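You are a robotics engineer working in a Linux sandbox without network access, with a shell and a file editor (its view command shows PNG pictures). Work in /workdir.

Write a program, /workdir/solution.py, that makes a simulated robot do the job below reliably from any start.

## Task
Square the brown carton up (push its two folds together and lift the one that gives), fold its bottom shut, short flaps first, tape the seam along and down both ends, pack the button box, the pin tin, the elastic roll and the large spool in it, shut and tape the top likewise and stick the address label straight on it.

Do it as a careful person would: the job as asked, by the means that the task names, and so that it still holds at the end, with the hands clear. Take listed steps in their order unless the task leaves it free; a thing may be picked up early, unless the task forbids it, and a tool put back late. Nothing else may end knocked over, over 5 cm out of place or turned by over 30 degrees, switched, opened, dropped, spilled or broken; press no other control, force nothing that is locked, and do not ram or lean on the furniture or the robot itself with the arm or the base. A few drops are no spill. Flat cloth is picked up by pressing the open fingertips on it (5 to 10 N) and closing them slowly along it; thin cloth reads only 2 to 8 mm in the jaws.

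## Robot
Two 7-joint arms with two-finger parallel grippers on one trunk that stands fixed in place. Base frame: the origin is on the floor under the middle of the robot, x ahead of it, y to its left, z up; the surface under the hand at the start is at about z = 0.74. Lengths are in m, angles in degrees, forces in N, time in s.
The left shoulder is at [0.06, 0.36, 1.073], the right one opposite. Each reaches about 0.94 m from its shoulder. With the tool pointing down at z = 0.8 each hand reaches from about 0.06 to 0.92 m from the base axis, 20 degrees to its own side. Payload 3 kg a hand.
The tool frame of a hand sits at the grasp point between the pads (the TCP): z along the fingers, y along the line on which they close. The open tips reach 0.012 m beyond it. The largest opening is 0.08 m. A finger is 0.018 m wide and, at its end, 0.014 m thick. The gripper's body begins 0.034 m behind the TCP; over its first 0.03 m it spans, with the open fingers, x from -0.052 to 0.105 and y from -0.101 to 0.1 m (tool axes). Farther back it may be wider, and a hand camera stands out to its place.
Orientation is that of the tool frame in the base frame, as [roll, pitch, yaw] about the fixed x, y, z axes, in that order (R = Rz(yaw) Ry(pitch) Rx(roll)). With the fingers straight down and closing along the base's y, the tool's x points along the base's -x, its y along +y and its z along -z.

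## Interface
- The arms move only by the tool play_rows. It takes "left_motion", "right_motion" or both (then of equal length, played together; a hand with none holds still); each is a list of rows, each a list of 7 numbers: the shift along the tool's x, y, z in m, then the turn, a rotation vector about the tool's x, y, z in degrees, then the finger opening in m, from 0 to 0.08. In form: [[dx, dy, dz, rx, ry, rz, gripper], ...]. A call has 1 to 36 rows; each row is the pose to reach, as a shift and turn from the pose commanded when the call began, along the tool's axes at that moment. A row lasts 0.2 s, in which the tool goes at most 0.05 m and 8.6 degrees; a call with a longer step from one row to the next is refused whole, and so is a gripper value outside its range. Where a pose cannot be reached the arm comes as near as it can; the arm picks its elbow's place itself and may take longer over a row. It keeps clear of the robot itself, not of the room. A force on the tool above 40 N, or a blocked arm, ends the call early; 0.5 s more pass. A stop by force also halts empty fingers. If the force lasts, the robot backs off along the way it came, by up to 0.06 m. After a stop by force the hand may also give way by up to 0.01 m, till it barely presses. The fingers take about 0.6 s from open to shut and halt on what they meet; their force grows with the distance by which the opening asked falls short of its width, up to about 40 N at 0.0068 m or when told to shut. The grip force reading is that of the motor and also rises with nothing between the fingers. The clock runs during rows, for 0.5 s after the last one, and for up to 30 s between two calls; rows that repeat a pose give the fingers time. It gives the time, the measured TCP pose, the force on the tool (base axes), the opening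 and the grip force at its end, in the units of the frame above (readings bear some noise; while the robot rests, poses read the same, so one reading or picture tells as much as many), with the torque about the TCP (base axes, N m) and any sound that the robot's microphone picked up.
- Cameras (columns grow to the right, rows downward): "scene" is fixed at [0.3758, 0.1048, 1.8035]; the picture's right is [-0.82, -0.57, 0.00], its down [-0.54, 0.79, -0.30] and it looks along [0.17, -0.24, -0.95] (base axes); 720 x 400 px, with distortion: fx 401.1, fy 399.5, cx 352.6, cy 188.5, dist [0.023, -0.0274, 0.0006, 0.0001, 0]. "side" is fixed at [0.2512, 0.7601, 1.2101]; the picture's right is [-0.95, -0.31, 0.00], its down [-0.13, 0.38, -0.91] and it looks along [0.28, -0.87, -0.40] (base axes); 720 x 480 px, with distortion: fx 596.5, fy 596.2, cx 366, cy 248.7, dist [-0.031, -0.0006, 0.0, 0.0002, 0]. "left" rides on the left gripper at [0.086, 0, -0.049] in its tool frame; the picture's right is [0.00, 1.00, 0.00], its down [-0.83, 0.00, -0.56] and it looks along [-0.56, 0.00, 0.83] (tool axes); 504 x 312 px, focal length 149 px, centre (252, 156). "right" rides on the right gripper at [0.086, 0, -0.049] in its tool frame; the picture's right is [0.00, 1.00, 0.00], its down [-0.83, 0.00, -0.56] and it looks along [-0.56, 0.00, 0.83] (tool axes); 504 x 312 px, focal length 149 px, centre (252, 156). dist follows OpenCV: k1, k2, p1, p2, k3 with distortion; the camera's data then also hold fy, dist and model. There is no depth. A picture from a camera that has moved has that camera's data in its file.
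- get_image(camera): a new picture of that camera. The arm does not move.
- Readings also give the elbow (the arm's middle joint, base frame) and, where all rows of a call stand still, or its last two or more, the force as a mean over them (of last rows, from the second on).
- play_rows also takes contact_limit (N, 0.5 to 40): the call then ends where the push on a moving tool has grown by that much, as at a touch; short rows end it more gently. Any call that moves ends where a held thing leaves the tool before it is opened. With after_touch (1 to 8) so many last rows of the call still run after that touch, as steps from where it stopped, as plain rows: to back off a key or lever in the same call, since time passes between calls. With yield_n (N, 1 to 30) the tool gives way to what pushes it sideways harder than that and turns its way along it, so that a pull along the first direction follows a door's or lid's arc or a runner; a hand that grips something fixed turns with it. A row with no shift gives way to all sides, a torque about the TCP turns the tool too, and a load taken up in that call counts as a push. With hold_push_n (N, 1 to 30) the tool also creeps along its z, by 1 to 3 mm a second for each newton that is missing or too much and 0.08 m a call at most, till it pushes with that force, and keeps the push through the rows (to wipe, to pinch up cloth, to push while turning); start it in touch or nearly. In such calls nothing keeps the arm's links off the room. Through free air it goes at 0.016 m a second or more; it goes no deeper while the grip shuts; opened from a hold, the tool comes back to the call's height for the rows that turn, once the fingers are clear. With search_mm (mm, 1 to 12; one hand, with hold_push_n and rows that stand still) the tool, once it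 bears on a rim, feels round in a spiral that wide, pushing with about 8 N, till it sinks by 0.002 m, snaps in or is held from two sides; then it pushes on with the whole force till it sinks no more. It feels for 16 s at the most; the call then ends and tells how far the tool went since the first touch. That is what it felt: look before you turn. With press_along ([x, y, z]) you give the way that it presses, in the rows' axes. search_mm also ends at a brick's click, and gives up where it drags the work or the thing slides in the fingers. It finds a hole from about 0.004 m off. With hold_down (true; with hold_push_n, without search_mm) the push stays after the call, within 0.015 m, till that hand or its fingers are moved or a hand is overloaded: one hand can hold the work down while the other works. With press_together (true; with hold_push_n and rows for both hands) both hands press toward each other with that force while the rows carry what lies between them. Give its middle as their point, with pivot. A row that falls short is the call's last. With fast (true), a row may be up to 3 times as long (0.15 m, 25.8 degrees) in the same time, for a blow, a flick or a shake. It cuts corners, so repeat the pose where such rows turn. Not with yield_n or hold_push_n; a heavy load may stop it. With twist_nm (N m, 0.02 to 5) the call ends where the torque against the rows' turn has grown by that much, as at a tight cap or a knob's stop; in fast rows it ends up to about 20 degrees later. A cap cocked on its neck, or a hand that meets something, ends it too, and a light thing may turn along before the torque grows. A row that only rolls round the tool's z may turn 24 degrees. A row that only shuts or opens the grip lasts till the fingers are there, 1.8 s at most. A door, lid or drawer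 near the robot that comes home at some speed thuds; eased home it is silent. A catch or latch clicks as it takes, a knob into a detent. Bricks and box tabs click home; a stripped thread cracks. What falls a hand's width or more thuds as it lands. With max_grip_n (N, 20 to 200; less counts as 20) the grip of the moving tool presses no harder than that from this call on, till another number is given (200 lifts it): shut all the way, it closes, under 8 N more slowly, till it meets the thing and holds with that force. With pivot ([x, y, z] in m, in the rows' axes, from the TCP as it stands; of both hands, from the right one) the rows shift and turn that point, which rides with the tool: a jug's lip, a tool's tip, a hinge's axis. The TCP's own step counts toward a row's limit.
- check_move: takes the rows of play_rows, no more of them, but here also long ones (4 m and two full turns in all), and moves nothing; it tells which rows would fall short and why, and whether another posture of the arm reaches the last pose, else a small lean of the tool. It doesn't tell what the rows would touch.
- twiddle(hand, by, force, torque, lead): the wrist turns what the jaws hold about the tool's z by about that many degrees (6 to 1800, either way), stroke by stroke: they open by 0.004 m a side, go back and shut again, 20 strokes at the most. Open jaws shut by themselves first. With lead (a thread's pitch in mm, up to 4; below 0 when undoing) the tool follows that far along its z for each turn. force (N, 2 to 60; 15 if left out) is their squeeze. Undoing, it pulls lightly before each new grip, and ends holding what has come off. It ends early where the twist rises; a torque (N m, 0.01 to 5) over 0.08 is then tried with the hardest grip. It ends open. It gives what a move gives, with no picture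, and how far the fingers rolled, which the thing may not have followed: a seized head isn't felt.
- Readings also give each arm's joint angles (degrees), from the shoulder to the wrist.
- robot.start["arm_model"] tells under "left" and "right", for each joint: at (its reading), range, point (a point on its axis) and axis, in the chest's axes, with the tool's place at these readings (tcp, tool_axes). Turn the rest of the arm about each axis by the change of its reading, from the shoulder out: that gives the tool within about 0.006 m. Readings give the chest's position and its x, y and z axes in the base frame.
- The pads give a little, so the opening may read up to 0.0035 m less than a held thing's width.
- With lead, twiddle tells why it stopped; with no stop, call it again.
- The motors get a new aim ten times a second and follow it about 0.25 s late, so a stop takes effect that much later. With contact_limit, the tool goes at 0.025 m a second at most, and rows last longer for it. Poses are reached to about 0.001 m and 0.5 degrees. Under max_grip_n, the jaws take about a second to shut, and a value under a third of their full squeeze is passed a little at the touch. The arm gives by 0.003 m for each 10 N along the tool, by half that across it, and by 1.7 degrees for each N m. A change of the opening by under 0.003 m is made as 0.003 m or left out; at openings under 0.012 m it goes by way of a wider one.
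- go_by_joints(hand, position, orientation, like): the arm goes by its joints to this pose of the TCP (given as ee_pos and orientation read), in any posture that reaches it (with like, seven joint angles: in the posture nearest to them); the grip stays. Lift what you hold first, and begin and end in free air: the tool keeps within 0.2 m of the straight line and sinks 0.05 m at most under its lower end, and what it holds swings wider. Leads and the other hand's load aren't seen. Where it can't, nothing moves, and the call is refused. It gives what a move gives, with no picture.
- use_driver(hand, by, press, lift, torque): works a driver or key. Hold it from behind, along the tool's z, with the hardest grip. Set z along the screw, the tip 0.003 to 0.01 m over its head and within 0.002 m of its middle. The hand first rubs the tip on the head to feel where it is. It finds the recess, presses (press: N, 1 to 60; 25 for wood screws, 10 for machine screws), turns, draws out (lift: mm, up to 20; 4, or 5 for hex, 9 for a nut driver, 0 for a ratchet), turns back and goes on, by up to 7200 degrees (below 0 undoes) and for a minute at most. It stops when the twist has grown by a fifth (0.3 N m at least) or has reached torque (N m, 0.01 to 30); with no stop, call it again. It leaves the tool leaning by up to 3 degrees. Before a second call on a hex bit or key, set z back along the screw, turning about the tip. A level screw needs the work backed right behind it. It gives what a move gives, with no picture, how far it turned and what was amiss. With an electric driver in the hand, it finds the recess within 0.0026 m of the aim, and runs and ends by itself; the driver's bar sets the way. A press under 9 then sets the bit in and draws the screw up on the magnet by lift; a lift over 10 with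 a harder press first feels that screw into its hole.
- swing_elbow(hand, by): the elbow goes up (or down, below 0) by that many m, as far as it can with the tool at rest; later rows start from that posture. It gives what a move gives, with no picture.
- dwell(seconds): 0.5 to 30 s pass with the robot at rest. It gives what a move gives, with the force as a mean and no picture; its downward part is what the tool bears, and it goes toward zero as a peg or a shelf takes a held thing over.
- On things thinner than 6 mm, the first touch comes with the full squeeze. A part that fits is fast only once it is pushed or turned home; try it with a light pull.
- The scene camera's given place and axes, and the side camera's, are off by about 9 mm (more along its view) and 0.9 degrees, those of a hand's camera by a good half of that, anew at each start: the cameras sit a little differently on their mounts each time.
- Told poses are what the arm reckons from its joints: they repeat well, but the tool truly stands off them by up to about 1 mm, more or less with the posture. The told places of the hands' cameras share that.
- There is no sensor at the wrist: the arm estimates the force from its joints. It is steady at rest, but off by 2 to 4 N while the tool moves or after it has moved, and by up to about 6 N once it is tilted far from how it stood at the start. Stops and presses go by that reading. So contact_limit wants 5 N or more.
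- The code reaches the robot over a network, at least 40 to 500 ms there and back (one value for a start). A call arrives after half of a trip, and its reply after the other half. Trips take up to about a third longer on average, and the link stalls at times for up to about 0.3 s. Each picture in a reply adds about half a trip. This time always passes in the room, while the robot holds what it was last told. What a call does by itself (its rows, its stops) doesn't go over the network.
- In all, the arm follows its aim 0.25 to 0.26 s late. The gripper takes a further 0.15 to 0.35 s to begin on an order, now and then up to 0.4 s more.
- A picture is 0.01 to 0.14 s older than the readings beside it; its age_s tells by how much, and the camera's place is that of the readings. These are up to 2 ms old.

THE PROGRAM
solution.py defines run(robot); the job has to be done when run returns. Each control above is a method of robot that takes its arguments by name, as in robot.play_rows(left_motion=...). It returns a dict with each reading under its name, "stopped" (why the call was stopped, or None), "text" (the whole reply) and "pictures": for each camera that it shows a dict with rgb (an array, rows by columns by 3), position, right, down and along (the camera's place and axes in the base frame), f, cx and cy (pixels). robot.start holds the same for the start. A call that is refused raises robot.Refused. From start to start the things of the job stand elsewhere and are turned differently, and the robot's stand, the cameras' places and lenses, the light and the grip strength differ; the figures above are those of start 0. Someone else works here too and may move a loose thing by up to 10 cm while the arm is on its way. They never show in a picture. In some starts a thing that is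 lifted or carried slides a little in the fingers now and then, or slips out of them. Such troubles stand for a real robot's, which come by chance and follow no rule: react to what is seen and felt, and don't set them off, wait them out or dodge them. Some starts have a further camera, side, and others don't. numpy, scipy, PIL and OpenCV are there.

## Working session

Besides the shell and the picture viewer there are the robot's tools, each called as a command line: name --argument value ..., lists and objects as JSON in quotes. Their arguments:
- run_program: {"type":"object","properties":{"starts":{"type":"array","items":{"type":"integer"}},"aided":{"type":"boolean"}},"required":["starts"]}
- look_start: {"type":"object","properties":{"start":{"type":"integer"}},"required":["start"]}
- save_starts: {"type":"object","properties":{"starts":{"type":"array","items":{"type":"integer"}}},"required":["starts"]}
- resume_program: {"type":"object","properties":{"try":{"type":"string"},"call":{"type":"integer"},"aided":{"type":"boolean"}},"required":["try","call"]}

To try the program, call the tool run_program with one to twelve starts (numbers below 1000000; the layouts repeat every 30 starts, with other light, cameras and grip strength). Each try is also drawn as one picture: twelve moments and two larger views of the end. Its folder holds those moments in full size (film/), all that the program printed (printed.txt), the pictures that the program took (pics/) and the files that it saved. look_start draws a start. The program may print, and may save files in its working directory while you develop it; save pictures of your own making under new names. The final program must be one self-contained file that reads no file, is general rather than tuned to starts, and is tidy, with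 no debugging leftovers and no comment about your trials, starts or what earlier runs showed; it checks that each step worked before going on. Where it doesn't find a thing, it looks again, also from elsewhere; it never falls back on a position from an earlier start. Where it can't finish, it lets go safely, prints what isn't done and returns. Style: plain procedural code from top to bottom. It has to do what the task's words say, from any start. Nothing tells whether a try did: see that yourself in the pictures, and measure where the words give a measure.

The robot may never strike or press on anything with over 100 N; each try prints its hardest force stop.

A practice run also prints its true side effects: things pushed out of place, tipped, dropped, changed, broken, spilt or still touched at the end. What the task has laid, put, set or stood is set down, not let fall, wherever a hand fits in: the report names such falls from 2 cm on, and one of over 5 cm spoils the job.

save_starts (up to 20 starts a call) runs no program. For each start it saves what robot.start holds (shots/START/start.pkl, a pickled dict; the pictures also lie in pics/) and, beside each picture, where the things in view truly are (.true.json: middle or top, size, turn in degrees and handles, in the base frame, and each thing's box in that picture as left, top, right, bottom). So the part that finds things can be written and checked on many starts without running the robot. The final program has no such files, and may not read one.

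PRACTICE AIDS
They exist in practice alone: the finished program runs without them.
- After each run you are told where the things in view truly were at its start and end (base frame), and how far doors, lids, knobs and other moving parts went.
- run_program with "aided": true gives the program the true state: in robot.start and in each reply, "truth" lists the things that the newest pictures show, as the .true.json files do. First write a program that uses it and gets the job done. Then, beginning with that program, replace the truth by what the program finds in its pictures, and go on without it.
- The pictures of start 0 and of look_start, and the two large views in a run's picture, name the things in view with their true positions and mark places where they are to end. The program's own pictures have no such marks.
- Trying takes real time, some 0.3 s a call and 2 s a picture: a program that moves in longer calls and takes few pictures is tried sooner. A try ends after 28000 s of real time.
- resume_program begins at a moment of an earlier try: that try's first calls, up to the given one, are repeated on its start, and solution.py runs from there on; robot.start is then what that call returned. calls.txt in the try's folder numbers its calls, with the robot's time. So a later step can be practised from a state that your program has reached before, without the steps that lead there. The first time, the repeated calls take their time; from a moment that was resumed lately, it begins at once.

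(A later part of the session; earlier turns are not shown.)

```bash
cd /workdir && for d in runs/081_start*; do echo == $d; cat $d/log.txt | cut -c1-220 | tail -30; ls $d | head -20 | tr '\n' ' '; done
```

```text
== runs/081_start0
#44 t=59 reach:214 R[ 0.56 -0.222 1.08 ] F[ 0 -2 -1] w79.9 j[ 2 14 12 98 4 98 14] e1.36  C[0.58,-0.15,0.742] -90/0 Wb=178 Wl=2
#46 t=61 reach:214 R[ 0.62 -0.363 1.081] F[ 1 -2 0] w79.9 j[ 0 22 -1 84 0 103 0] e1.33  C[0.58,-0.15,0.742] -90/0 Wb=178 Wl=2
   FIT flat carton find [ 0.58  -0.222  0.004] s=0.60 err=0.3,-1.9,0.0° C[0.58,-0.15,0.742] -90/0 Wb=178 Wl=2
#48 t=62 close_in:785 R[ 0.62 -0.362 1.081] F[ 0 -1 0] w79.9 j[ 0 22 -1 84 0 103 0] e1.33  C[0.58,-0.15,0.742] -90/0 Wb=178 Wl=2
#49 t=65 reach:214 R[ 0.58 -0.222 0.94 ] F[-1 -1 1] w79.9 j[ 10 9 5 128 -1 43 16] e1.37  C[0.58,-0.15,0.742] -90/0 Wb=178 Wl=2
   FIT flat carton close_in [ 0.581 -0.222 -0.127] s=0.48 err=0.6,-2.4,-0.1° C[0.58,-0.15,0.742] -90/0 Wb=178 Wl=2
#51 t=66 close_in:788 R[ 0.581 -0.222 0.84 ] F[-1 0 1] w79.9 j[ 15 21 0 130 0 30 15] e1.34  C[0.58,-0.15,0.742] -90/0 Wb=178 Wl=2
   FIT flat carton close_in [ 0.59  -0.223  0.167] s=0.30 err=9.7,-2.7,0.2° C[0.58,-0.15,0.742] -90/0 Wb=178 Wl=2
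#53 t=68 look_around:770 R[ 0.581 -0.223 0.999] F[ 0 0 -2] w79.9 j[ 14 3 0 126 0 51 15] e1.38  C[0.58,-0.15,0.742] -90/0 Wb=178 Wl=2
#54 t=70 reach:214 R[ 0.56 -0.222 1.08 ] F[ 2 -1 0] w79.9 j[ 4 14 10 97 5 98 14] e1.36  C[0.58,-0.15,0.742] -90/0 Wb=178 Wl=2
#56 t=72 reach:214 R[ 0.62 -0.363 1.08 ] F[ 0 0 -1] w79.9 j[ 0 22 0 84 0 103 0] e1.33  C[0.58,-0.15,0.742] -90/0 Wb=178 Wl=2
   FIT flat carton find [ 0.58  -0.222  0.091] s=0.60 err=0.5,-1.9,0.1° C[0.58,-0.15,0.742] -90/0 Wb=178 Wl=2
#58 t=73 close_in:785 R[ 0.62 -0.362 1.08 ] F[ 0 -1 0] w79.9 j[ 0 22 0 85 0 103 0] e1.33  C[0.58,-0.15,0.742] -90/0 Wb=178 Wl=2
#59 t=76 reach:214 R[ 0.58 -0.222 0.94 ] F[1 0 1] w79.9 j[ 14 9 0 129 0 43 15] e1.37  C[0.58,-0.15,0.742] -90/0 Wb=178 Wl=2
   FIT flat carton close_in [ 0.58  -0.222 -0.094] s=0.48 err=0.3,-2.5,-0.1° C[0.58,-0.15,0.742] -90/0 Wb=178 Wl=2
#61 t=77 close_in:788 R[ 0.58 -0.223 0.841] F[0 0 2] w79.9 j[ 14 20 1 130 0 30 15] e1.34  C[0.58,-0.15,0.742] -90/0 Wb=178 Wl=2
   FIT flat carton close_in [ 0.589 -0.223  0.028] s=0.31 err=9.5,-2.7,0.0° C[0.58,-0.15,0.742] -90/0 Wb=178 Wl=2
#63 t=79 look_around:770 R[ 0.58 -0.223 0.999] F[ 0 -1 0] w79.9 j[ 14 3 1 126 0 51 15] e1.38  C[0.58,-0.15,0.742] -90/0 Wb=178 Wl=2
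#64 t=81 reach:214 R[ 0.561 -0.223 1.08 ] F[ 1 -2 0] w79.9 j[ 3 14 11 97 4 98 14] e1.36  C[0.58,-0.15,0.742] -90/0 Wb=178 Wl=2
#66 t=83 reach:214 R[ 0.62 -0.362 1.08 ] F[ 1 -2 1] w79.9 j[ 0 22 0 84 0 104 0] e1.33  C[0.58,-0.15,0.742] -90/0 Wb=178 Wl=2
   FIT flat carton find [ 0.581 -0.222  0.167] s=0.60 err=0.6,-1.9,0.2° C[0.58,-0.15,0.742] -90/0 Wb=178 Wl=2
#68 t=85 close_in:785 R[ 0.62 -0.362 1.08 ] F[ 1 -2 1] w79.9 j[ 0 22 0 84 0 104 0] e1.33  C[0.58,-0.15,0.742] -90/0 Wb=178 Wl=2
#69 t=88 reach:214 R[ 0.581 -0.222 0.94 ] F[1 0 2] w79.9 j[ 14 9 1 128 0 43 15] e1.37  C[0.58,-0.15,0.742] -90/0 Wb=178 Wl=2
   FIT flat carton close_in [ 0.58  -0.222 -0.155] s=0.47 err=0.2,-2.4,-0.2° C[0.58,-0.15,0.742] -90/0 Wb=178 Wl=2
#71 t=90 close_in:788 R[ 0.58 -0.223 0.839] F[0 0 2] w79.9 j[ 14 21 1 130 -1 30 15] e1.34  C[0.58,-0.15,0.742] -90/0 Wb=178 Wl=2
   FIT flat carton close_in [ 0.59  -0.223  0.081] s=0.30 err=9.7,-2.6,0.1° C[0.58,-0.15,0.742] -90/0 Wb=178 Wl=2
#73 t=91 look_around:770 R[ 0.579 -0.222 0.999] F[-1 -1 1] w79.9 j[ 13 3 2 126 0 51 15] e1.38  C[0.58,-0.15,0.742] -90/0 Wb=178 Wl=2
#74 t=93 reach:214 R[ 0.56 -0.222 1.08 ] F[ 0 -2 -1] w79.9 j[ 3 14 11 97 4 98 14] e1.36  C[0.58,-0.15,0.742] -90/0 Wb=178 Wl=2
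#76 t=96 reach:214 R[ 0.62 -0.361 1.08 ] F[ 0 -1 0] w79.9 j[ 0 22 0 84 0 103 0] e1.33  C[0.58,-0.15,0.742] -90/0 Wb=178 Wl=2
   FIT flat carton find [ 0.58  -0.222  0.07 ] s=0.60 err=0.4,-2.0,0.1° C[0.58,-0.15,0.742] -90/0 Wb=178 Wl=2
calls.txt cp_1.pkl film film.png log.txt p002_l_look_from.pkl p002_l_look_from.png p003_r_look_from.pkl p003_r_look_from.png p005_l_look_from.pkl p005_l_look_from.png p006_r_look_from.pkl p006_r_look_from.png p008_l_look_from.pkl p008_l_look_from.png p009_r_look_from.pkl p009_r_look_from.png p011_l_look_from.pkl p011_l_look_from.png p012_r_look_from.pkl == runs/081_start1
#168 t=362 tip_over:902 L[ 0.578 -0.215 0.87 ] F[ 1 2 -2] w29.6 j[ 27 50 17 95 132 51 -64] e1.22 R[ 0.577 -0.39 0.874] F[ 2 -11 0] w30.0 j[-34 37 8 120 75 90 -56] e1.28  C[0.605,-0.231,0.851] -87/91 Bb=90 Bf=90 Bl=90 Br=
#169 t=367 tip_over:903 L[ 0.621 -0.216 0.825] F[-2 7 1] w30.0 j[24 62 19 76 93 47 51] e1.15 R[ 0.62 -0.391 0.826] F[ 4 -11 0] w30.4 j[-24 47 2 100 62 90 40] e1.23  C[0.602,-0.232,0.798] -1/89 Bb=90 Bf=90 Bl=90 Br=90 Wb=
#170 t=368 tip_over:907 L[ 0.621 -0.217 0.819] F[0 4 5] w30.0 j[24 63 19 75 93 47 51] e1.15 R[ 0.621 -0.391 0.818] F[ 4 -12 3] w30.4 j[-24 48 2 100 62 90 40] e1.22  C[0.602,-0.232,0.792] -1/90 Bb=90 Bf=90 Bl=90 Br=90 Wb=
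#171 t=370 tip_over:908 L[ 0.62 -0.203 0.816] F[ 1 -5 0] w29.6 j[23 62 19 78 94 47 50] e1.15 R[ 0.62 -0.402 0.817] F[2 0 0] w30.0 j[-25 49 2 98 60 91 40] e1.22  C[0.6,-0.231,0.792] -1/90 Bb=90 Bf=90 Bl=90 Br=90 Wb=92 Wr=
#172 t=372 tip_over:909 L[ 0.619 -0.165 0.957] F[ 1 -6 -1] w29.6 j[19 42 20 93 92 49 57] e1.26 R[ 0.62 -0.441 0.957] F[ 2 -2 -1] w30.0 j[-28 35 0 100 59 100 49] e1.28  C[0.6,-0.231,0.792] -1/90 Bb=90 Bf=90 Wb=92 Wl=88 Wr
#173 t=374 rest:710 L[0.56 0.037 1.08 ] F[ 4 -5 0] w80.0 j[ 2 7 15 125 88 68 61] e1.38 R[ 0.56 -0.644 1.078] F[ 2 0 -1] w80.0 j[-44 40 -5 74 53 127 56] e1.26  C[0.6,-0.231,0.792] -1/90 Wb=92
#174 t=376 reach:214 L[0.56 0.037 1.08 ] F[1 0 2] w80.0 j[ 11 3 18 117 21 52 17] e1.38  C[0.6,-0.231,0.792] -1/90 Wb=92
#175 t=380 reach:214 R[ 0.56 -0.643 1.08 ] F[ 0 0 -1] w80.0 j[-34 11 -1 102 17 79 -40] e1.37  C[0.6,-0.231,0.792] -1/90 Wb=92
   FIT carton spot_carton [ 0.6   -0.303  0.73 ] s=0.60 err=1.4,0.4,1.7° C[0.6,-0.231,0.792] -1/90 Wb=92
=== checkpoint 6 177
#178 t=385 spread_long_flaps:1127 L[ 0.599 -0.249 0.948] F[-1 1 2] w0.0 j[ 32 55 25 59 -12 58 -38] e1.19 R[ 0.599 -0.355 0.948] F[0 0 0] w0.0 j[ -18 9 15 127 17 46 -106] e1.37  C[0.6,-0.231,0.792] -1/90 Bb=90 Bf=90 Wb=92
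#179 t=386 spread_long_flaps:1128 L[ 0.6 -0.25 0.909] F[2 1 2] w0.0 j[ 32 58 25 60 -13 54 -39] e1.18 R[ 0.6 -0.355 0.908] F[ 0 -1 1] w0.0 j[ -18 14 15 128 17 41 -107] e1.36  C[0.6,-0.231,0.792] -1/90 Bb=90 Bf=90 Wb=92 Wl
#180 t=394 spread_long_flaps:1129 L[ 0.6 -0.196 0.815] F[0 3 6] w0.0 j[ 27 58 24 76 -13 40 -42] e1.18 R[ 0.601 -0.41 0.814] F[-1 -3 3] w0.0 j[ -21 26 13 126 17 32 -114] e1.32  C[0.597,-0.232,0.792] 0/90 Bb=90 Bf=90 Bl=90
#181 t=396 spread_long_flaps:1129 L[ 0.6 -0.196 0.815] F[0 3 5] w0.0 j[ 27 58 24 76 -13 40 -42] e1.18 R[ 0.601 -0.41 0.814] F[-1 -3 3] w0.0 j[ -21 26 13 126 17 32 -114] e1.32  C[0.597,-0.232,0.792] 0/90 Bb=90 Bf=90 Bl=90
#182 t=400 spread_long_flaps:1130 L[ 0.599 -0.18 0.99 ] F[0 1 1] w0.0 j[ 22 41 28 78 -9 54 -42] e1.26 R[ 0.601 -0.425 0.99 ] F[1 0 0] w0.0 j[ -23 7 12 123 16 55 -111] e1.38  C[0.596,-0.231,0.792] 1/90 Bb=90 Bf=90 Tb=-88 
#183 t=402 rest:710 L[0.56 0.039 1.08 ] F[-1 1 -1] w80.0 j[ -2 4 32 115 13 54 -66] e1.38 R[ 0.56 -0.643 1.079] F[-1 1 -1] w80.0 j[ -34 9 1 104 13 76 -129] e1.37  C[0.596,-0.231,0.792] 1/90 Tb=-88 Tf=-87 Wb=92
#184 t=404 reach:214 L[0.56 0.038 1.08 ] F[2 1 2] w80.0 j[ 1 3 28 117 20 52 18] e1.38  C[0.596,-0.231,0.792] 1/90 Tb=-88 Tf=-87 Wb=92
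#185 t=407 reach:214 R[ 0.56 -0.642 1.08 ] F[1 1 1] w80.0 j[-34 11 -1 102 17 80 -40] e1.37  C[0.596,-0.231,0.792] 1/90 Tb=-88 Tf=-87 Wb=92
   FIT carton spot_carton [ 0.598 -0.303  2.226] s=0.54 err=0.5,-0.1,1.2° C[0.596,-0.231,0.792] 1/90 Tb=-88 Tf=-87 Wb=92
#188 t=409 close_in:785 L[0.56 0.038 1.08 ] F[0 0 1] w80.0 j[ 1 3 28 117 20 52 18] e1.38  C[0.596,-0.231,0.792] 1/90 Tb=-88 Tf=-87 Wb=92
#189 t=411 reach:214 L[0.602 0.214 0.909] F[-1 0 2] w80.0 j[-47 34 65 122 -41 50 -61] e1.31  C[0.596,-0.231,0.792] 1/90 Tb=-88 Tf=-87 Wb=92
   FIT button box close_in [ 0.599  0.199 75.976] s=0.57 err=-0.0,4.3,-0.0° C[0.596,-0.231,0.792] 1/90 Tb=-88 Tf=-87 Wb=92
#191 t=413 close_in:788 L[0.604 0.22 0.819] F[ 0 -2 0] w80.0 j[-38 42 52 121 -51 42 -56] e1.27  C[0.596,-0.231,0.792] 1/90 Tb=-88 Tf=-87 Wb=92
   FIT button box close_in [ 0.598  0.194 76.226] s=0.63 err=-1.3,-1.2,0.2° C[0.596,-0.231,0.792] 1/90 Tb=-88 Tf=-87 Wb=92
#193 t=414 take_item:1186 L[0.603 0.215 0.804] F[0 2 2] w67.9 j[-36 44 50 120 -53 41 -54] e1.26  C[0.596,-0.231,0.792] 1/90 Tb=-88 Tf=-87 Wb=92
#194 t=416 take_item:1187 L[0.603 0.214 0.774] F[0 2 2] w67.9 j[-34 47 47 119 -57 40 -52] e1.25  C[0.596,-0.231,0.792] 1/90 Tb=-88 Tf=-87 Wb=92
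#195 t=419 take_item:1188 L[0.603 0.214 0.774] F[0 2 2] w46.4 j[-34 47 47 119 -57 40 -52] e1.25  C[0.596,-0.231,0.792] 1/90 Tb=-88 Tf=-87 Wb=92
#196 t=421 take_item:1190 L[0.603 0.214 0.793] F[ 1 -1 2] w46.4 j[-35 45 49 120 -55 41 -53] e1.26  C[0.596,-0.231,0.792] 1/90 Tb=-88 Tf=-87 Wb=92 ~box[0.598,0.195,0.78]/-103/0
#197 t=426 let_into_carton:1204 L[ 0.626 -0.215 0.91 ] F[ 0 1 -1] w46.4 j[ 38 75 30 24 -30 84 53] e1.09 !! left hand out of reach, approached as far as the arm can: row 24 (row 24: the arm is stretched; short by 0.003 m 
#198 t=427 let_into_carton:1204 L[ 0.625 -0.216 0.91 ] F[0 1 1] w46.4 j[ 38 74 30 26 -29 83 53] e1.09 !! left hand out of reach, approached as far as the arm can: row 1 (row 1: the arm is stretched; short by 0.027 m and 
calls.txt cp_1.pkl cp_2.pkl cp_3.pkl cp_4.pkl cp_5.pkl cp_6.pkl film film.png log.txt p002_l_look_from.pkl p002_l_look_from.png p003_r_look_from.pkl p003_r_look_from.png p005_l_look_from.pkl p005_l_look_from.png p006_r_look_from.pkl p006_r_look_from.png p008_l_look_from.pkl p008_l_look_from.png == runs/081_start16
#39 t=57 drag_flat:822 R[ 0.495 -0.266 0.79 ] F[0 0 1] w80.0 j[ 5 19 6 147 -7 15 17] e1.35  C[0.498,-0.192,0.742] -97/0 Wb=178 Wl=2
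#40 t=62 rest:710 R[ 0.457 -0.606 1.079] F[0 2 0] w80.0 j[-13 -15 -18 133 -5 61 -28] e1.40  C[0.498,-0.192,0.742] -97/0 Wb=178 Wl=2 ~gun[0.631,-0.425,0.769]/12/0
#41 t=64 reach:214 R[ 0.455 -0.605 1.08 ] F[0 2 1] w80.0 j[ 1 -9 -37 125 11 75 -40] e1.40  C[0.498,-0.192,0.742] -97/0 Wb=178 Wl=2
   FIT flat carton spot_carton [ 0.488 -0.26  -7.17 ] s=0.54 err=-1.8,1.7,-0.2° C[0.498,-0.192,0.742] -97/0 Wb=178 Wl=2
#44 t=65 close_in:785 R[ 0.455 -0.605 1.08 ] F[0 2 1] w80.0 j[ 1 -9 -37 125 11 75 -40] e1.40  C[0.498,-0.192,0.742] -97/0 Wb=178 Wl=2
#45 t=67 reach:214 R[ 0.488 -0.26 0.94 ] F[-1 -1 2] w80.0 j[ 12 -6 1 148 0 39 20] e1.40  C[0.498,-0.192,0.742] -97/0 Wb=178 Wl=2
   FIT flat carton close_in [ 0.488 -0.263 -7.471] s=0.59 err=-1.6,-1.6,-0.5° C[0.498,-0.192,0.742] -97/0 Wb=178 Wl=2
#47 t=68 close_in:788 R[ 0.488 -0.262 0.839] F[-1 0 0] w80.0 j[ 7 9 5 149 -2 22 21] e1.37  C[0.498,-0.192,0.742] -97/0 Wb=178 Wl=2
   FIT flat carton close_in [ 0.497 -0.265 -7.064] s=0.39 err=7.6,-3.3,-0.1° C[0.498,-0.192,0.742] -97/0 Wb=178 Wl=2
#49 t=70 drag_flat:816 R[ 0.497 -0.265 0.775] F[0 2 1] w80.0 j[ 8 22 3 146 -4 13 22] e1.34  C[0.498,-0.192,0.742] -97/0 Wb=178 Wl=2
#50 t=72 drag_flat:817 R[ 0.498 -0.265 0.764] F[-1 0 2] w80.0 j[ 9 23 3 145 -5 12 23] e1.33 !! stopped in row 6 (right hand): the force on the tool changed by as much as was asked; the commanded pose now lies on the row'
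#51 t=73 drag_flat:819 R[ 0.498 -0.264 0.764] F[-1 -3 10] w80.0 j[ 9 24 2 145 -5 12 23] e1.33  C[0.498,-0.191,0.742] -97/0 Wb=178 Wl=2
#52 t=75 drag_flat:820 R[ 0.496 -0.264 0.764] F[-1 0 11] w80.0 j[ 8 23 3 145 -7 11 19] e1.33  C[0.498,-0.191,0.742] -97/0 Wb=178 Wl=2
#53 t=77 drag_flat:822 R[ 0.495 -0.265 0.79 ] F[0 0 0] w80.0 j[ 7 18 4 146 -6 15 17] e1.35  C[0.498,-0.191,0.742] -97/0 Wb=178 Wl=2
#54 t=81 rest:710 R[ 0.455 -0.604 1.08 ] F[-2 0 0] w80.0 j[-11 -16 -19 133 -6 61 -27] e1.40  C[0.498,-0.191,0.742] -97/0 Wb=178 Wl=2
#55 t=83 reach:214 R[ 0.455 -0.606 1.08 ] F[-2 1 0] w80.0 j[ 1 -10 -38 125 11 75 -39] e1.40  C[0.498,-0.191,0.742] -97/0 Wb=178 Wl=2
   FIT flat carton spot_carton [ 0.488 -0.259 -6.99 ] s=0.55 err=-1.6,1.4,0.0° C[0.498,-0.191,0.742] -97/0 Wb=178 Wl=2
#58 t=84 close_in:785 R[ 0.455 -0.606 1.08 ] F[-2 1 0] w80.0 j[ 1 -10 -38 125 11 75 -39] e1.40  C[0.498,-0.191,0.742] -97/0 Wb=178 Wl=2
#59 t=86 reach:214 R[ 0.488 -0.258 0.94 ] F[ 0 -1 1] w80.0 j[ 13 -6 0 148 0 38 20] e1.40  C[0.498,-0.191,0.742] -97/0 Wb=178 Wl=2
   FIT flat carton close_in [ 0.488 -0.263 -7.425] s=0.59 err=-1.1,-2.4,-0.4° C[0.498,-0.191,0.742] -97/0 Wb=178 Wl=2
#61 t=88 close_in:788 R[ 0.488 -0.264 0.841] F[0 1 2] w80.0 j[ 7 9 6 149 -3 23 22] e1.37  C[0.498,-0.191,0.742] -97/0 Wb=178 Wl=2
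   FIT flat carton close_in [ 0.497 -0.264 -7.025] s=0.38 err=7.4,-3.7,-0.0° C[0.498,-0.191,0.742] -97/0 Wb=178 Wl=2
#63 t=89 drag_flat:816 R[ 0.497 -0.265 0.775] F[-1 0 3] w80.0 j[ 8 21 3 145 -6 14 24] e1.34  C[0.498,-0.191,0.742] -97/0 Wb=178 Wl=2
#64 t=91 drag_flat:817 R[ 0.497 -0.265 0.765] F[0 0 2] w80.0 j[ 9 23 2 145 -6 12 24] e1.33 !! stopped in row 6 (right hand): the force on the tool changed by as much as was asked; the commanded pose now lies on the row's
#65 t=92 drag_flat:819 R[ 0.497 -0.265 0.764] F[-2 -4 11] w79.8 j[ 9 23 3 145 -6 12 24] e1.33  C[0.498,-0.191,0.742] -97/0 Wb=178 Wl=2
#66 t=95 drag_flat:820 R[ 0.494 -0.265 0.764] F[-4 1 12] w79.8 j[ 7 23 4 145 -8 11 19] e1.33  C[0.498,-0.191,0.742] -97/0 Wb=178 Wl=2
#67 t=96 drag_flat:822 R[ 0.494 -0.266 0.79 ] F[-1 0 -1] w80.0 j[ 4 18 6 147 -7 15 17] e1.35  C[0.498,-0.191,0.742] -97/0 Wb=178 Wl=2
#68 t=99 rest:710 R[ 0.455 -0.607 1.079] F[2 0 0] w80.0 j[-14 -15 -17 133 -5 62 -28] e1.40  C[0.498,-0.191,0.742] -97/0 Wb=178 Wl=2
#69 t=101 reach:214 R[ 0.455 -0.606 1.08 ] F[-1 1 0] w80.0 j[ 1 -9 -37 125 11 75 -39] e1.40  C[0.498,-0.191,0.742] -97/0 Wb=178 Wl=2
   FIT flat carton spot_carton [ 0.488 -0.26  -6.948] s=0.56 err=-1.4,0.2,0.1° C[0.498,-0.191,0.742] -97/0 Wb=178 Wl=2
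calls.txt cp_1.pkl film film.png log.txt p002_l_look_from.pkl p002_l_look_from.png p003_r_look_from.pkl p003_r_look_from.png p005_l_look_from.pkl p005_l_look_from.png p006_r_look_from.pkl p006_r_look_from.png p008_l_look_from.pkl p008_l_look_from.png p009_r_look_from.pkl p009_r_look_from.png p011_l_look_from.pkl p011_l_look_from.png p012_r_look_from.pkl == runs/081_start2
#41 t=59 reach:214 R[ 0.659 -0.198 1.08 ] F[-1 2 -1] w80.0 j[ 9 36 6 64 4 110 15] e1.28  C[0.66,-0.128,0.742] -76/0 Wb=178 Wl=2
#43 t=61 reach:217 R[ 0.714 -0.332 1.08 ] F[ 1 0 -3] w80.0 j[ 1 57 3 27 -1 126 3] e1.18 !! right hand out of reach, approached as far as the arm can: row 4 (row 4: the arm is stretched; short by 0.008 m and 0.0 degrees) 
   FIT flat carton find [ 0.676 -0.199 13.913] s=0.60 err=-1.2,-2.7,-0.1° C[0.66,-0.128,0.742] -76/0 Wb=178 Wl=2
#45 t=63 close_in:785 R[ 0.714 -0.332 1.08 ] F[ 0 0 -3] w80.0 j[ 1 57 3 27 -1 126 3] e1.18  C[0.66,-0.128,0.742] -76/0 Wb=178 Wl=2
#46 t=66 reach:214 R[ 0.675 -0.198 0.94 ] F[1 0 0] w80.0 j[ 15 23 0 107 0 50 0] e1.33  C[0.66,-0.128,0.742] -76/0 Wb=178 Wl=2
   FIT flat carton close_in [ 0.677 -0.198 13.872] s=0.53 err=-0.1,-2.0,-0.1° C[0.66,-0.128,0.742] -76/0 Wb=178 Wl=2
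#48 t=68 close_in:788 R[ 0.677 -0.199 0.84 ] F[0 1 0] w80.0 j[ 15 33 0 107 0 39 0] e1.29  C[0.66,-0.128,0.742] -76/0 Wb=178 Wl=2
   FIT flat carton close_in [ 0.686 -0.196 13.485] s=0.29 err=8.6,-0.4,-0.5° C[0.66,-0.128,0.742] -76/0 Wb=178 Wl=2
< truncated lines 103-134 >
...ound:770 R[ 0.479 -0.221 1. ] F[ 1 -1 -1] w80.0 j[ 15 -13 3 144 1 48 18] e1.40  C[0.48,-0.15,0.742] -90/0 Wb=178 Wl=2
#51 t=67 reach:214 R[ 0.462 -0.221 1.08 ] F[ 2 0 -1] w80.0 j[ 15 -3 1 119 8 94 14] e1.39  C[0.48,-0.15,0.742] -90/0 Wb=178 Wl=2
#53 t=69 reach:214 R[ 0.522 -0.362 1.08 ] F[1 2 0] w80.0 j[ 6 4 -7 110 0 96 -1] e1.38  C[0.48,-0.15,0.742] -90/0 Wb=178 Wl=2
   FIT flat carton find [ 0.48  -0.221  0.232] s=0.59 err=-0.3,-1.3,0.2° C[0.48,-0.15,0.742] -90/0 Wb=178 Wl=2
#55 t=71 close_in:785 R[ 0.522 -0.362 1.08 ] F[1 2 0] w80.0 j[ 6 4 -7 110 0 96 0] e1.38  C[0.48,-0.15,0.742] -90/0 Wb=178 Wl=2
#56 t=73 reach:214 R[ 0.479 -0.221 0.94 ] F[1 0 1] w80.0 j[ 16 -6 3 147 1 39 18] e1.40  C[0.48,-0.15,0.742] -90/0 Wb=178 Wl=2
   FIT flat carton close_in [ 0.479 -0.222 -0.007] s=0.49 err=-0.5,-1.9,-0.0° C[0.48,-0.15,0.742] -90/0 Wb=178 Wl=2
#58 t=75 close_in:788 R[ 0.48 -0.222 0.841] F[1 0 1] w80.0 j[ 15 9 3 148 -1 22 19] e1.37  C[0.48,-0.15,0.742] -90/0 Wb=178 Wl=2
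   FIT flat carton close_in [ 0.489 -0.222  0.053] s=0.28 err=8.9,-2.1,0.1° C[0.48,-0.15,0.742] -90/0 Wb=178 Wl=2
#60 t=76 look_around:770 R[ 0.48 -0.221 1.001] F[ 1 0 -2] w80.0 j[ 19 -13 0 144 0 49 18] e1.40  C[0.48,-0.15,0.742] -90/0 Wb=178 Wl=2
#61 t=78 reach:214 R[ 0.462 -0.222 1.08 ] F[ 2 0 -1] w80.0 j[ 18 -3 -3 119 7 94 14] e1.39  C[0.48,-0.15,0.742] -90/0 Wb=178 Wl=2
#63 t=81 reach:214 R[ 0.522 -0.362 1.08 ] F[2 1 1] w80.0 j[ 10 4 -10 110 0 96 0] e1.38  C[0.48,-0.15,0.742] -90/0 Wb=178 Wl=2
   FIT flat carton find [ 0.48  -0.221  0.164] s=0.59 err=-0.3,-1.4,0.2° C[0.48,-0.15,0.742] -90/0 Wb=178 Wl=2
#65 t=82 close_in:785 R[ 0.522 -0.362 1.08 ] F[2 1 1] w80.0 j[ 10 4 -10 110 0 96 0] e1.38  C[0.48,-0.15,0.742] -90/0 Wb=178 Wl=2
#66 t=86 reach:214 R[ 0.48 -0.222 0.94 ] F[1 0 0] w80.0 j[ 18 -6 0 147 0 39 18] e1.40  C[0.48,-0.15,0.742] -90/0 Wb=178 Wl=2
   FIT flat carton close_in [ 0.479 -0.222 -0.106] s=0.49 err=-0.6,-2.4,-0.1° C[0.48,-0.15,0.742] -90/0 Wb=178 Wl=2
#68 t=87 close_in:788 R[ 0.479 -0.222 0.84 ] F[0 0 0] w80.0 j[ 18 9 0 148 0 22 18] e1.37  C[0.48,-0.15,0.742] -90/0 Wb=178 Wl=2
   FIT flat carton close_in [ 0.49  -0.222  0.207] s=0.27 err=9.9,-2.3,0.2° C[0.48,-0.15,0.742] -90/0 Wb=178 Wl=2
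#70 t=89 look_around:770 R[ 0.479 -0.223 1. ] F[ 1 0 -2] w80.0 j[ 18 -13 0 144 0 48 18] e1.40  C[0.48,-0.15,0.742] -90/0 Wb=178 Wl=2
#71 t=91 reach:214 R[ 0.462 -0.223 1.08 ] F[ 1 0 -1] w80.0 j[ 17 -3 -2 119 7 94 14] e1.39  C[0.48,-0.15,0.742] -90/0 Wb=178 Wl=2
#73 t=93 reach:214 R[ 0.522 -0.363 1.08 ] F[1 2 0] w80.0 j[ 9 4 -9 110 0 96 -1] e1.38  C[0.48,-0.15,0.742] -90/0 Wb=178 Wl=2
   FIT flat carton find [ 0.48  -0.222  0.235] s=0.59 err=-0.3,-1.7,0.2° C[0.48,-0.15,0.742] -90/0 Wb=178 Wl=2
calls.txt cp_1.pkl film film.png log.txt p002_l_look_from.pkl p002_l_look_from.png p003_r_look_from.pkl p003_r_look_from.png p005_l_look_from.pkl p005_l_look_from.png p006_r_look_from.pkl p006_r_look_from.png p008_l_look_from.pkl p008_l_look_from.png p009_r_look_from.pkl p009_r_look_from.png p011_l_look_from.pkl p011_l_look_from.png p012_r_look_from.pkl == runs/081_start28
#29 t=47 reach:214 R[ 0.52 -0.34 1.08] F[-1 1 1] w80.1 j[ 11 4 -9 110 2 96 2] e1.38  C[0.474,-0.131,0.742] -70/0 Wb=178 Wl=2
   FIT flat carton find [  0.497  -0.199 380.26 ] s=0.56 err=-1.0,-2.0,0.3° C[0.474,-0.131,0.742] -70/0 Wb=178 Wl=2
#31 t=49 close_in:785 R[ 0.52 -0.339 1.08 ] F[-1 1 1] w80.1 j[ 11 4 -9 110 2 96 2] e1.38  C[0.474,-0.131,0.742] -70/0 Wb=178 Wl=2
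#32 t=51 reach:214 R[ 0.497 -0.199 0.941] F[-1 -1 1] w80.1 j[ 19 -2 1 143 0 39 0] e1.39  C[0.474,-0.131,0.742] -70/0 Wb=178 Wl=2
   FIT flat carton close_in [  0.498  -0.199 379.873] s=0.28 err=-0.4,-2.7,-0.1° C[0.474,-0.131,0.742] -70/0 Wb=178 Wl=2
#34 t=53 look_around:770 R[ 0.497 -0.199 0.999] F[-3 0 1] w80.1 j[ 19 -9 1 140 0 48 0] e1.40  C[0.474,-0.131,0.742] -70/0 Wb=178 Wl=2
#35 t=55 reach:214 R[ 0.46 -0.199 1.08 ] F[-2 2 3] w80.1 j[ 18 -2 0 118 9 93 16] e1.39  C[0.474,-0.131,0.742] -70/0 Wb=178 Wl=2
#37 t=58 reach:214 R[ 0.52 -0.339 1.08 ] F[-1 1 2] w80.1 j[ 9 4 -8 110 1 96 2] e1.38  C[0.474,-0.131,0.742] -70/0 Wb=178 Wl=2
   FIT flat carton find [  0.497  -0.199 560.309] s=0.55 err=-0.5,-2.2,0.3° C[0.474,-0.131,0.742] -70/0 Wb=178 Wl=2
#39 t=60 close_in:785 R[ 0.52 -0.339 1.08 ] F[-1 1 2] w80.1 j[ 10 4 -7 110 1 96 2] e1.38  C[0.474,-0.131,0.742] -70/0 Wb=178 Wl=2
#40 t=62 reach:214 R[ 0.498 -0.199 0.94 ] F[0 1 1] w80.1 j[ 18 -2 2 143 0 40 0] e1.39  C[0.474,-0.131,0.742] -70/0 Wb=178 Wl=2
   FIT flat carton close_in [  0.497  -0.199 559.888] s=0.26 err=-0.6,-2.4,-0.1° C[0.474,-0.131,0.742] -70/0 Wb=178 Wl=2
#42 t=64 look_around:770 R[ 0.497 -0.199 0.999] F[0 1 0] w80.1 j[ 18 -8 2 140 0 49 0] e1.40  C[0.474,-0.131,0.742] -70/0 Wb=178 Wl=2
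#43 t=66 reach:214 R[ 0.46 -0.199 1.08 ] F[1 0 0] w80.1 j[ 16 -2 1 118 9 93 16] e1.39  C[0.474,-0.131,0.742] -70/0 Wb=178 Wl=2
#45 t=68 reach:214 R[ 0.52 -0.339 1.08 ] F[0 1 0] w80.1 j[ 8 4 -6 110 2 96 2] e1.38  C[0.474,-0.131,0.742] -70/0 Wb=178 Wl=2
   FIT flat carton find [  0.497  -0.199 740.286] s=0.56 err=-0.8,-2.3,0.3° C[0.474,-0.131,0.742] -70/0 Wb=178 Wl=2
#47 t=70 close_in:785 R[ 0.52 -0.339 1.08 ] F[-1 0 1] w80.1 j[ 8 4 -6 110 1 96 2] e1.38  C[0.474,-0.131,0.742] -70/0 Wb=178 Wl=2
#48 t=72 reach:214 R[ 0.498 -0.199 0.94 ] F[-2 0 1] w80.1 j[ 17 -2 3 143 0 39 0] e1.39  C[0.474,-0.131,0.742] -70/0 Wb=178 Wl=2
   FIT flat carton close_in [  0.497  -0.199 739.833] s=0.27 err=-0.5,-2.4,-0.2° C[0.474,-0.131,0.742] -70/0 Wb=178 Wl=2
#50 t=74 look_around:770 R[ 0.497 -0.199 1. ] F[-2 0 1] w80.1 j[ 17 -9 3 140 0 49 0] e1.40  C[0.474,-0.131,0.742] -70/0 Wb=178 Wl=2
#51 t=76 reach:214 R[ 0.46 -0.2 1.08] F[-2 2 2] w80.1 j[ 16 -3 2 118 9 93 16] e1.39  C[0.474,-0.131,0.742] -70/0 Wb=178 Wl=2
#53 t=78 reach:214 R[ 0.52 -0.339 1.08 ] F[0 1 2] w80.1 j[ 7 4 -6 110 2 96 2] e1.38  C[0.474,-0.131,0.742] -70/0 Wb=178 Wl=2
   FIT flat carton find [  0.497  -0.199 740.282] s=0.56 err=-0.8,-2.0,0.3° C[0.474,-0.131,0.742] -70/0 Wb=178 Wl=2
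#55 t=80 close_in:785 R[ 0.52 -0.339 1.08 ] F[-1 1 2] w80.1 j[ 7 4 -6 110 1 96 2] e1.38  C[0.474,-0.131,0.742] -70/0 Wb=178 Wl=2
#56 t=83 reach:214 R[ 0.497 -0.199 0.94 ] F[0 1 2] w80.1 j[ 16 -2 4 143 0 40 0] e1.39  C[0.474,-0.131,0.742] -70/0 Wb=178 Wl=2
   FIT flat carton close_in [  0.497  -0.199 739.884] s=0.30 err=-0.6,-2.7,-0.1° C[0.474,-0.131,0.742] -70/0 Wb=178 Wl=2
#58 t=84 look_around:770 R[ 0.497 -0.199 1. ] F[-1 0 1] w80.1 j[ 11 -9 9 140 2 49 -1] e1.40  C[0.474,-0.131,0.742] -70/0 Wb=178 Wl=2
#59 t=87 reach:214 R[ 0.46 -0.199 1.08 ] F[0 2 2] w80.1 j[ 10 -3 8 118 9 93 16] e1.39  C[0.474,-0.131,0.742] -70/0 Wb=178 Wl=2
#61 t=89 reach:214 R[ 0.52 -0.338 1.08 ] F[-1 0 0] w80.1 j[ 2 4 0 110 1 96 2] e1.38  C[0.474,-0.131,0.742] -70/0 Wb=178 Wl=2
   FIT flat carton find [  0.497  -0.199 920.271] s=0.55 err=-0.9,-2.0,0.3° C[0.474,-0.131,0.742] -70/0 Wb=178 Wl=2
calls.txt cp_1.pkl film film.png log.txt p002_l_look_from.pkl p002_l_look_from.png p003_r_look_from.pkl p003_r_look_from.png p005_l_look_from.pkl p005_l_look_from.png p006_r_look_from.pkl p006_r_look_from.png p008_l_look_from.pkl p008_l_look_from.png p009_r_look_from.pkl p009_r_look_from.png p011_l_look_from.pkl p011_l_look_from.png p012_r_look_from.pkl == runs/081_start6
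#55 t=78 reach:214 R[ 0.46 -0.263 1.08 ] F[-1 -1 0] w80.0 j[ 17 -5 -6 121 5 94 10] e1.40  C[0.39,-0.191,0.742] -84/0 Wb=178 Wl=2
#57 t=80 reach:214 R[ 0.52 -0.402 1.08 ] F[-2 0 -2] w80.0 j[ 8 4 -13 110 -2 96 -5] e1.38  C[0.39,-0.191,0.742] -84/0 Wb=178
   FIT flat carton find [ 0.397 -0.263  5.347] s=0.61 err=-0.8,-1.9,-0.7° C[0.39,-0.191,0.742] -84/0 Wb=178
#59 t=83 close_in:785 R[ 0.52 -0.403 1.08 ] F[-2 0 -1] w80.0 j[ 8 4 -13 110 -2 96 -5] e1.38  C[0.39,-0.191,0.742] -84/0 Wb=178
#60 t=85 reach:214 R[ 0.396 -0.262 0.94 ] F[-1 0 0] w80.0 j[-15 -26 35 163 22 41 -5] e1.39  C[0.39,-0.191,0.742] -84/0 Wb=178 Wl=2
   FIT flat carton close_in [ 0.397 -0.263  5.272] s=0.53 err=-0.5,-2.2,-0.7° C[0.39,-0.191,0.742] -84/0 Wb=178 Wl=2
#62 t=87 close_in:788 R[ 0.396 -0.262 0.84 ] F[-2 1 1] w80.0 j[-24 -2 42 165 5 17 8] e1.39  C[0.39,-0.191,0.742] -84/0 Wb=178 Wl=2
   FIT flat carton close_in [ 0.406 -0.265  7.585] s=0.25 err=8.4,-4.7,1.6° C[0.39,-0.191,0.742] -84/0 Wb=178 Wl=2
#64 t=89 look_around:770 R[ 0.397 -0.263 1. ] F[-1 0 0] w80.0 j[-15 -35 32 159 22 54 -6] e1.37  C[0.39,-0.191,0.742] -84/0 Wb=178 Wl=2
#65 t=91 reach:214 R[ 0.46 -0.263 1.081] F[-1 0 -1] w80.0 j[ 17 -5 -6 121 5 94 10] e1.40  C[0.39,-0.191,0.742] -84/0 Wb=178 Wl=2
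#67 t=92 reach:214 R[ 0.52 -0.403 1.08 ] F[-2 0 -2] w80.0 j[ 9 4 -13 110 -2 96 -5] e1.38  C[0.39,-0.191,0.742] -84/0 Wb=178
   FIT flat carton find [   0.396   -0.263 -174.809] s=0.61 err=-1.0,-2.1,-0.8° C[0.39,-0.191,0.742] -84/0 Wb=178
#69 t=94 close_in:785 R[ 0.52 -0.403 1.08 ] F[-2 -1 -2] w80.0 j[ 9 4 -13 110 -2 96 -5] e1.38  C[0.39,-0.191,0.742] -84/0 Wb=178
#70 t=97 reach:214 R[ 0.396 -0.262 0.94 ] F[0 0 0] w80.0 j[-15 -26 34 163 22 41 -5] e1.39  C[0.39,-0.191,0.742] -84/0 Wb=178 Wl=2
   FIT flat carton close_in [   0.396   -0.263 -174.71 ] s=0.55 err=-0.9,-2.5,-0.7° C[0.39,-0.191,0.742] -84/0 Wb=178 Wl=2
#72 t=98 close_in:788 R[ 0.396 -0.263 0.84 ] F[0 0 0] w80.0 j[-24 -2 42 165 4 17 8] e1.39  C[0.39,-0.191,0.742] -84/0 Wb=178 Wl=2
   FIT flat carton close_in [   0.406   -0.266 -172.042] s=0.26 err=8.6,-5.2,2.0° C[0.39,-0.191,0.742] -84/0 Wb=178 Wl=2
#74 t=100 look_around:770 R[ 0.397 -0.263 1. ] F[-2 -1 0] w80.0 j[-15 -35 32 159 22 53 -6] e1.37  C[0.39,-0.191,0.742] -84/0 Wb=178 Wl=2
#75 t=102 reach:214 R[ 0.46 -0.264 1.08 ] F[-1 0 -2] w80.0 j[ 16 -5 -5 121 5 94 10] e1.40  C[0.39,-0.191,0.742] -84/0 Wb=178 Wl=2
#77 t=105 reach:214 R[ 0.52 -0.403 1.08 ] F[-2 0 -1] w80.0 j[ 8 4 -13 110 -2 96 -4] e1.38  C[0.39,-0.191,0.742] -84/0 Wb=178
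   FIT flat carton find [   0.397   -0.263 -174.754] s=0.60 err=-0.7,-2.1,-0.8° C[0.39,-0.191,0.742] -84/0 Wb=178
#79 t=107 close_in:785 R[ 0.52 -0.403 1.08 ] F[-2 0 -1] w80.0 j[ 8 4 -13 110 -2 96 -4] e1.38  C[0.39,-0.191,0.742] -84/0 Wb=178
#80 t=110 reach:214 R[ 0.397 -0.263 0.94 ] F[-1 0 0] w80.0 j[-15 -25 35 163 22 41 -5] e1.39  C[0.39,-0.191,0.742] -84/0 Wb=178 Wl=2
   FIT flat carton close_in [   0.397   -0.263 -174.738] s=0.54 err=-0.3,-2.3,-0.7° C[0.39,-0.191,0.742] -84/0 Wb=178 Wl=2
#82 t=111 close_in:788 R[ 0.396 -0.262 0.84 ] F[-1 0 1] w80.0 j[-24 -2 42 165 5 17 8] e1.39  C[0.39,-0.191,0.742] -84/0 Wb=178 Wl=2
   FIT flat carton close_in [   0.406   -0.266 -172.085] s=0.25 err=8.5,-4.9,1.9° C[0.39,-0.191,0.742] -84/0 Wb=178 Wl=2
#84 t=113 look_around:770 R[ 0.396 -0.263 1. ] F[0 1 0] w80.0 j[-15 -35 32 159 22 54 -6] e1.37  C[0.39,-0.191,0.742] -84/0 Wb=178 Wl=2
#85 t=115 reach:214 R[ 0.46 -0.263 1.08 ] F[-2 0 0] w80.0 j[ 17 -5 -6 121 5 94 10] e1.39  C[0.39,-0.191,0.742] -84/0 Wb=178 Wl=2
#87 t=118 reach:214 R[ 0.52 -0.402 1.08 ] F[-2 0 -2] w80.0 j[ 9 4 -13 110 -2 96 -4] e1.38  C[0.39,-0.191,0.742] -84/0 Wb=178
   FIT flat carton find [   0.397   -0.263 -354.643] s=0.60 err=-0.5,-2.2,-0.6° C[0.39,-0.191,0.742] -84/0 Wb=178
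calls.txt cp_1.pkl film film.png log.txt p002_l_look_from.pkl p002_l_look_from.png p003_r_look_from.pkl p003_r_look_from.png p005_l_look_from.pkl p005_l_look_from.png p006_r_look_from.pkl p006_r_look_from.png p008_l_look_from.pkl p008_l_look_from.png p009_r_look_from.pkl p009_r_look_from.png p011_l_look_from.pkl p011_l_look_from.png p012_r_look_from.pkl == runs/081_start7
#1 t=2 look_from:647 L[0.42 0.149 1.1 ] F[ 1 -2 -1] w80.0 j[ 22 -24 7 139 3 65 28] e1.40 R[ 0.42 -0.351 1.1 ] F[1 1 0] w80.0 j[ 0 -35 2 148 1 67 1] e1.38  C[0.651,-0.278,0.742] -44/0 Wl=2
#4 t=5 look_from:647 L[0.619 0.1 1.052] F[0 0 0] w80.0 j[ 18 36 4 68 10 107 22] e1.28 R[ 0.62 -0.3 1.052] F[0 0 2] w80.0 j[ 2 26 4 83 2 104 6] e1.32  C[0.651,-0.278,0.742] -44/0 Wb=178 Wl=2
   FIT flat carton find [ 0.702 -0.33  46.386] s=0.56 err=0.7,-3.7,0.4° C[0.651,-0.278,0.742] -44/0 Wb=178 Wl=2
   FIT tape gun find [ 0.681 -0.63  14.219] s=0.66 err=? C[0.651,-0.278,0.742] -44/0 Wb=178 Wl=2
   FIT label find [  0.832  -0.014 -12.93 ] s=0.63 err=-2.2,-0.1,1.1° C[0.651,-0.278,0.742] -44/0 Wb=178 Wl=2
   FIT board find [ 0.638 -0.002 90.208] s=0.48 err=-1.6,-2.3,0.2° C[0.651,-0.278,0.742] -44/0 Wb=178 Wl=2
   FIT button box find [ 0.595  0.049 92.968] s=0.62 err=-0.8,-3.3,-0.0° C[0.651,-0.278,0.742] -44/0 Wb=178 Wl=2
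   FIT pin tin find [ 0.595 -0.055 85.4  ] s=0.68 err=-0.7,-3.5,0.4° C[0.651,-0.278,0.742] -44/0 Wb=178 Wl=2
   FIT elastic roll find [ 0.683  0.049 90.219] s=0.78 err=-0.8,-3.2,0.2° C[0.651,-0.278,0.742] -44/0 Wb=178 Wl=2
   FIT large spool find [ 0.684 -0.055 90.115] s=0.75 err=-0.2,-3.3,0.1° C[0.651,-0.278,0.742] -44/0 Wb=178 Wl=2
#7 t=14 look_from:647 L[ 0.638 -0.003 0.98 ] F[ 1 -1 1] w80.0 j[ 17 30 18 92 -10 60 -52] e1.31 R[ 0.649 -0.656 0.969] F[-1 2 -1] w80.0 j[-23 25 -4 99 2 56 -42] e1.32  C[0.651,-0.278,0.742] -44/0 Wl=2
#10 t=18 look_from:647 L[ 0.638 -0.003 1. ] F[ 0 -1 0] w80.0 j[28 27 5 91 -2 62 33] e1.32 R[ 0.702 -0.411 0.98 ] F[-1 0 1] w80.0 j[-15 22 12 103 -6 56 -91] e1.34  C[0.651,-0.278,0.742] -44/0 Wb=178 Wl=2
   SURVEY edge 0.490  flat carton 1.7,-1.1,0.1° | tape gun 3.0,-6.6,3.2° | label -0.0,-0.3,0.5° | board 0.6,-1.3,0.1° | button box 0.8,-1.4,-0.1° | pin tin 0.8,-1.8,-0.1° | elastic roll 0.6,-0.9,-0.1° | large spool 0.7,-
=== checkpoint 1 12
#13 t=25 rest:710 L[0.56 0.012 1.079] F[ 1 0 -1] w80.0 j[ 29 10 6 104 -1 66 35] e1.37  C[0.651,-0.278,0.742] -44/0 Wb=178 Wl=2
#14 t=26 reach:214 L[0.56 0.013 1.08 ] F[ 0 -1 1] w80.0 j[ 14 5 17 114 20 52 20] e1.38  C[0.651,-0.278,0.742] -44/0 Wb=178 Wl=2
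#15 t=27 close_in:785 R[ 0.702 -0.411 0.98 ] F[-1 0 0] w80.0 j[-15 22 12 103 -6 56 -91] e1.34  C[0.651,-0.278,0.742] -44/0 Wb=178 Wl=2
#16 t=30 reach:214 R[ 0.703 -0.328 0.94 ] F[-1 1 2] w80.0 j[-27 29 33 104 -19 53 -31] e1.32  C[0.651,-0.278,0.742] -44/0 Wb=178 Wl=2
   FIT flat carton close_in [ 0.704 -0.329 45.968] s=0.58 err=2.7,-2.3,-0.0° C[0.651,-0.278,0.742] -44/0 Wb=178 Wl=2
#18 t=32 close_in:788 R[ 0.704 -0.329 0.841] F[-1 2 1] w80.0 j[-23 38 28 105 -25 43 -28] e1.28  C[0.651,-0.278,0.742] -44/0 Wb=178 Wl=2
   FIT flat carton close_in [ 0.711 -0.322 46.079] s=0.32 err=9.2,4.6,0.1° C[0.651,-0.278,0.742] -44/0 Wb=178 Wl=2
#20 t=34 look_around:770 R[ 0.704 -0.329 1. ] F[ 1 1 -1] w80.0 j[-27 24 33 102 -15 59 -34] e1.33  C[0.651,-0.278,0.742] -44/0 Wb=178 Wl=2
#21 t=36 reach:214 R[ 0.66 -0.328 1.08 ] F[1 0 0] w80.0 j[ 1 31 2 70 1 108 3] e1.30  C[0.651,-0.278,0.742] -44/0 Wb=178 Wl=2
#23 t=39 reach:217 R[ 0.709 -0.446 1.079] F[1 1 2] w80.0 j[ -6 54 -2 32 -2 124 -8] e1.19 !! right hand out of reach, approached as far as the arm can: row 4 (row 4: the arm is stretched; short by 0.026 m and 0.0 degrees)
calls.txt cp_1.pkl film film.png log.txt p002_l_look_from.pkl p002_l_look_from.png p003_r_look_from.pkl p003_r_look_from.png p005_l_look_from.pkl p005_l_look_from.png p006_r_look_from.pkl p006_r_look_from.png p008_l_look_from.pkl p008_l_look_from.png p009_r_look_from.pkl p009_r_look_from.png p011_l_look_from.pkl p011_l_look_from.png p012_r_look_from.pkl 
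```

```bash
cd /workdir && cat w/data.py | head -30; cat w/ik.py | head -60; cat w/layouts.py | head -30
```

```text
import json,pickle,glob,numpy as np,cv2,sys
sys.path.insert(0,'/workdir/w');import dev
def start(k):
    s=pickle.load(open(f'/workdir/shots/{k}/start.pkl','rb'));T={}
    for f in glob.glob(f'/workdir/shots/{k}/pics/*.true.json'):
        for t in json.load(open(f))['things']: T[t['name']]=t
    return s,T
import numpy as np,pickle
from scipy.spatial.transform import Rotation as Rot
_s=pickle.load(open('/workdir/shots/0/start.pkl','rb'));AM=_s['arm_model'];CH=np.array([0,0,1.073])
M={h:{k:np.array(v,float) for k,v in AM[h].items()} for h in AM}
def _rot(a,t):
    K=np.array([[0,-a[2],a[1]],[a[2],0,-a[0]],[-a[1],a[0],0]])
    return np.eye(3)+np.sin(t)[:,None,None]*K+(1-np.cos(t))[:,None,None]*(K@K)
def fk(h,q):
    """q (N,7) deg -> p,R,points,axes"""
    m=M[h];q=np.atleast_2d(q);N=len(q);R=np.tile(np.eye(3),(N,1,1));t=np.zeros((N,3));P=[];A=[]
    for i in range(7):
        a=m['axis'][i]/np.linalg.norm(m['axis'][i]);p=m['point'][i]
        P.append(R@p+t+CH);A.append(R@a)
        Ri=_rot(a,np.radians(q[:,i]-m['at'][i]))
        t=t+np.einsum('nij,nj->ni',R,p-Ri@p);R=R@Ri
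    return R@m['tcp']+t+CH,R@m['tool_axes'].T,np.stack(P,1),np.stack(A,1)
def solve(h,p,R,q,it=60,bias=0.3):
    m=M[h];lo,hi=m['range'].T;q=np.array(np.atleast_2d(q),float);mid=(lo+hi)/2;half=(hi-lo)/2
    for k in range(it):
        pp,RR,P,A=fk(h,q)
        e=np.c_[p-pp,0.3*Rot.from_matrix(R@RR.transpose(0,2,1)).as_rotvec()]
        J=np.concatenate([np.cross(A,pp[:,None]-P),0.3*A],2).transpose(0,2,1)
        Ji=J.transpose(0,2,1)@np.linalg.inv(J@J.transpose(0,2,1)+1e-4*np.eye(6))
        dq=np.einsum('nij,nj->ni',Ji,e)
        if k<it-8:
            n=-bias*((q-mid)/half)**5;n[:,2]-=bias*0.15*np.radians(q[:,2])
            dq+=n-np.einsum('nij,nj->ni',Ji@J,n)
        dq*=np.minimum(1,0.4/np.abs(dq).max(1,keepdims=True).clip(1e-9))
        q=np.clip(q+np.degrees(dq),lo,hi)
    pp,RR,P,A=fk(h,q)
    err=np.linalg.norm(np.c_[p-pp,0.3*Rot.from_matrix(R@RR.transpose(0,2,1)).as_rotvec()],axis=1)
    return q,err,np.minimum(q-lo,hi-q).min(1),P
HOME=np.array([10,15,0,120,0,45,0.])
def path(h,poses,q0=None):
    """follow poses from natural posture; returns joints, errs, margins"""
    q=HOME if q0 is None else q0;Q=[];E=[];G=[]
    for i,(p,R) in enumerate(poses):
        q,e,g,P=solve(h,p,R,q,it=60 if i==0 else 20);Q.append(q[0]);E.append(e[0]);G.append(g[0])
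    return np.array(Q),np.array(E),np.array(G)
def allsol(h,p,R,n=40,seed=0):
    lo,hi=M[h]['range'].T;rg=np.random.default_rng(seed);q=rg.uniform(lo,hi,(n,7));q[:,:3]=rg.uniform([-60,-30,-60],[60,60,60],(n,3))
    q,e,g,P=solve(h,p,R,q,it=100);ok=e<0.002;o=[]
    for i in np.argsort(-g):
        if ok[i] and all(np.abs(q[i]-x).max()>25 for x,_,_ in o): o.append((q[i],g[i],P[i]))
    return o
import json,glob,numpy as np
def things(s):
    T={}
    for f in sorted(glob.glob(f'/workdir/shots/{s}/pics/*.true.json')):
        for t in json.load(open(f))['things']: T[t['name']]=t
    return T
if __name__=='__main__':
  for s in range(30):
    T=things(s);o=f'{s:2d} '
    for n,k in(('brown carton','C'),('notions board','B'),('label feeder','F'),('red tape gun','G'),('grey cardigan','K')):
        t=T.get(n)
        o+=f"{k}({t['centre'][0]:.2f},{t['centre'][1]:+.2f},{t.get('yaw',0):+4.0f}) " if t else k+' '*18
    o+=str([ (n,t.get('centre')) for n,t in T.items() if not n.startswith(('brown','notions','label f','red tape','grey card','button','pin','elastic','large','address'))])
    print(o)
```

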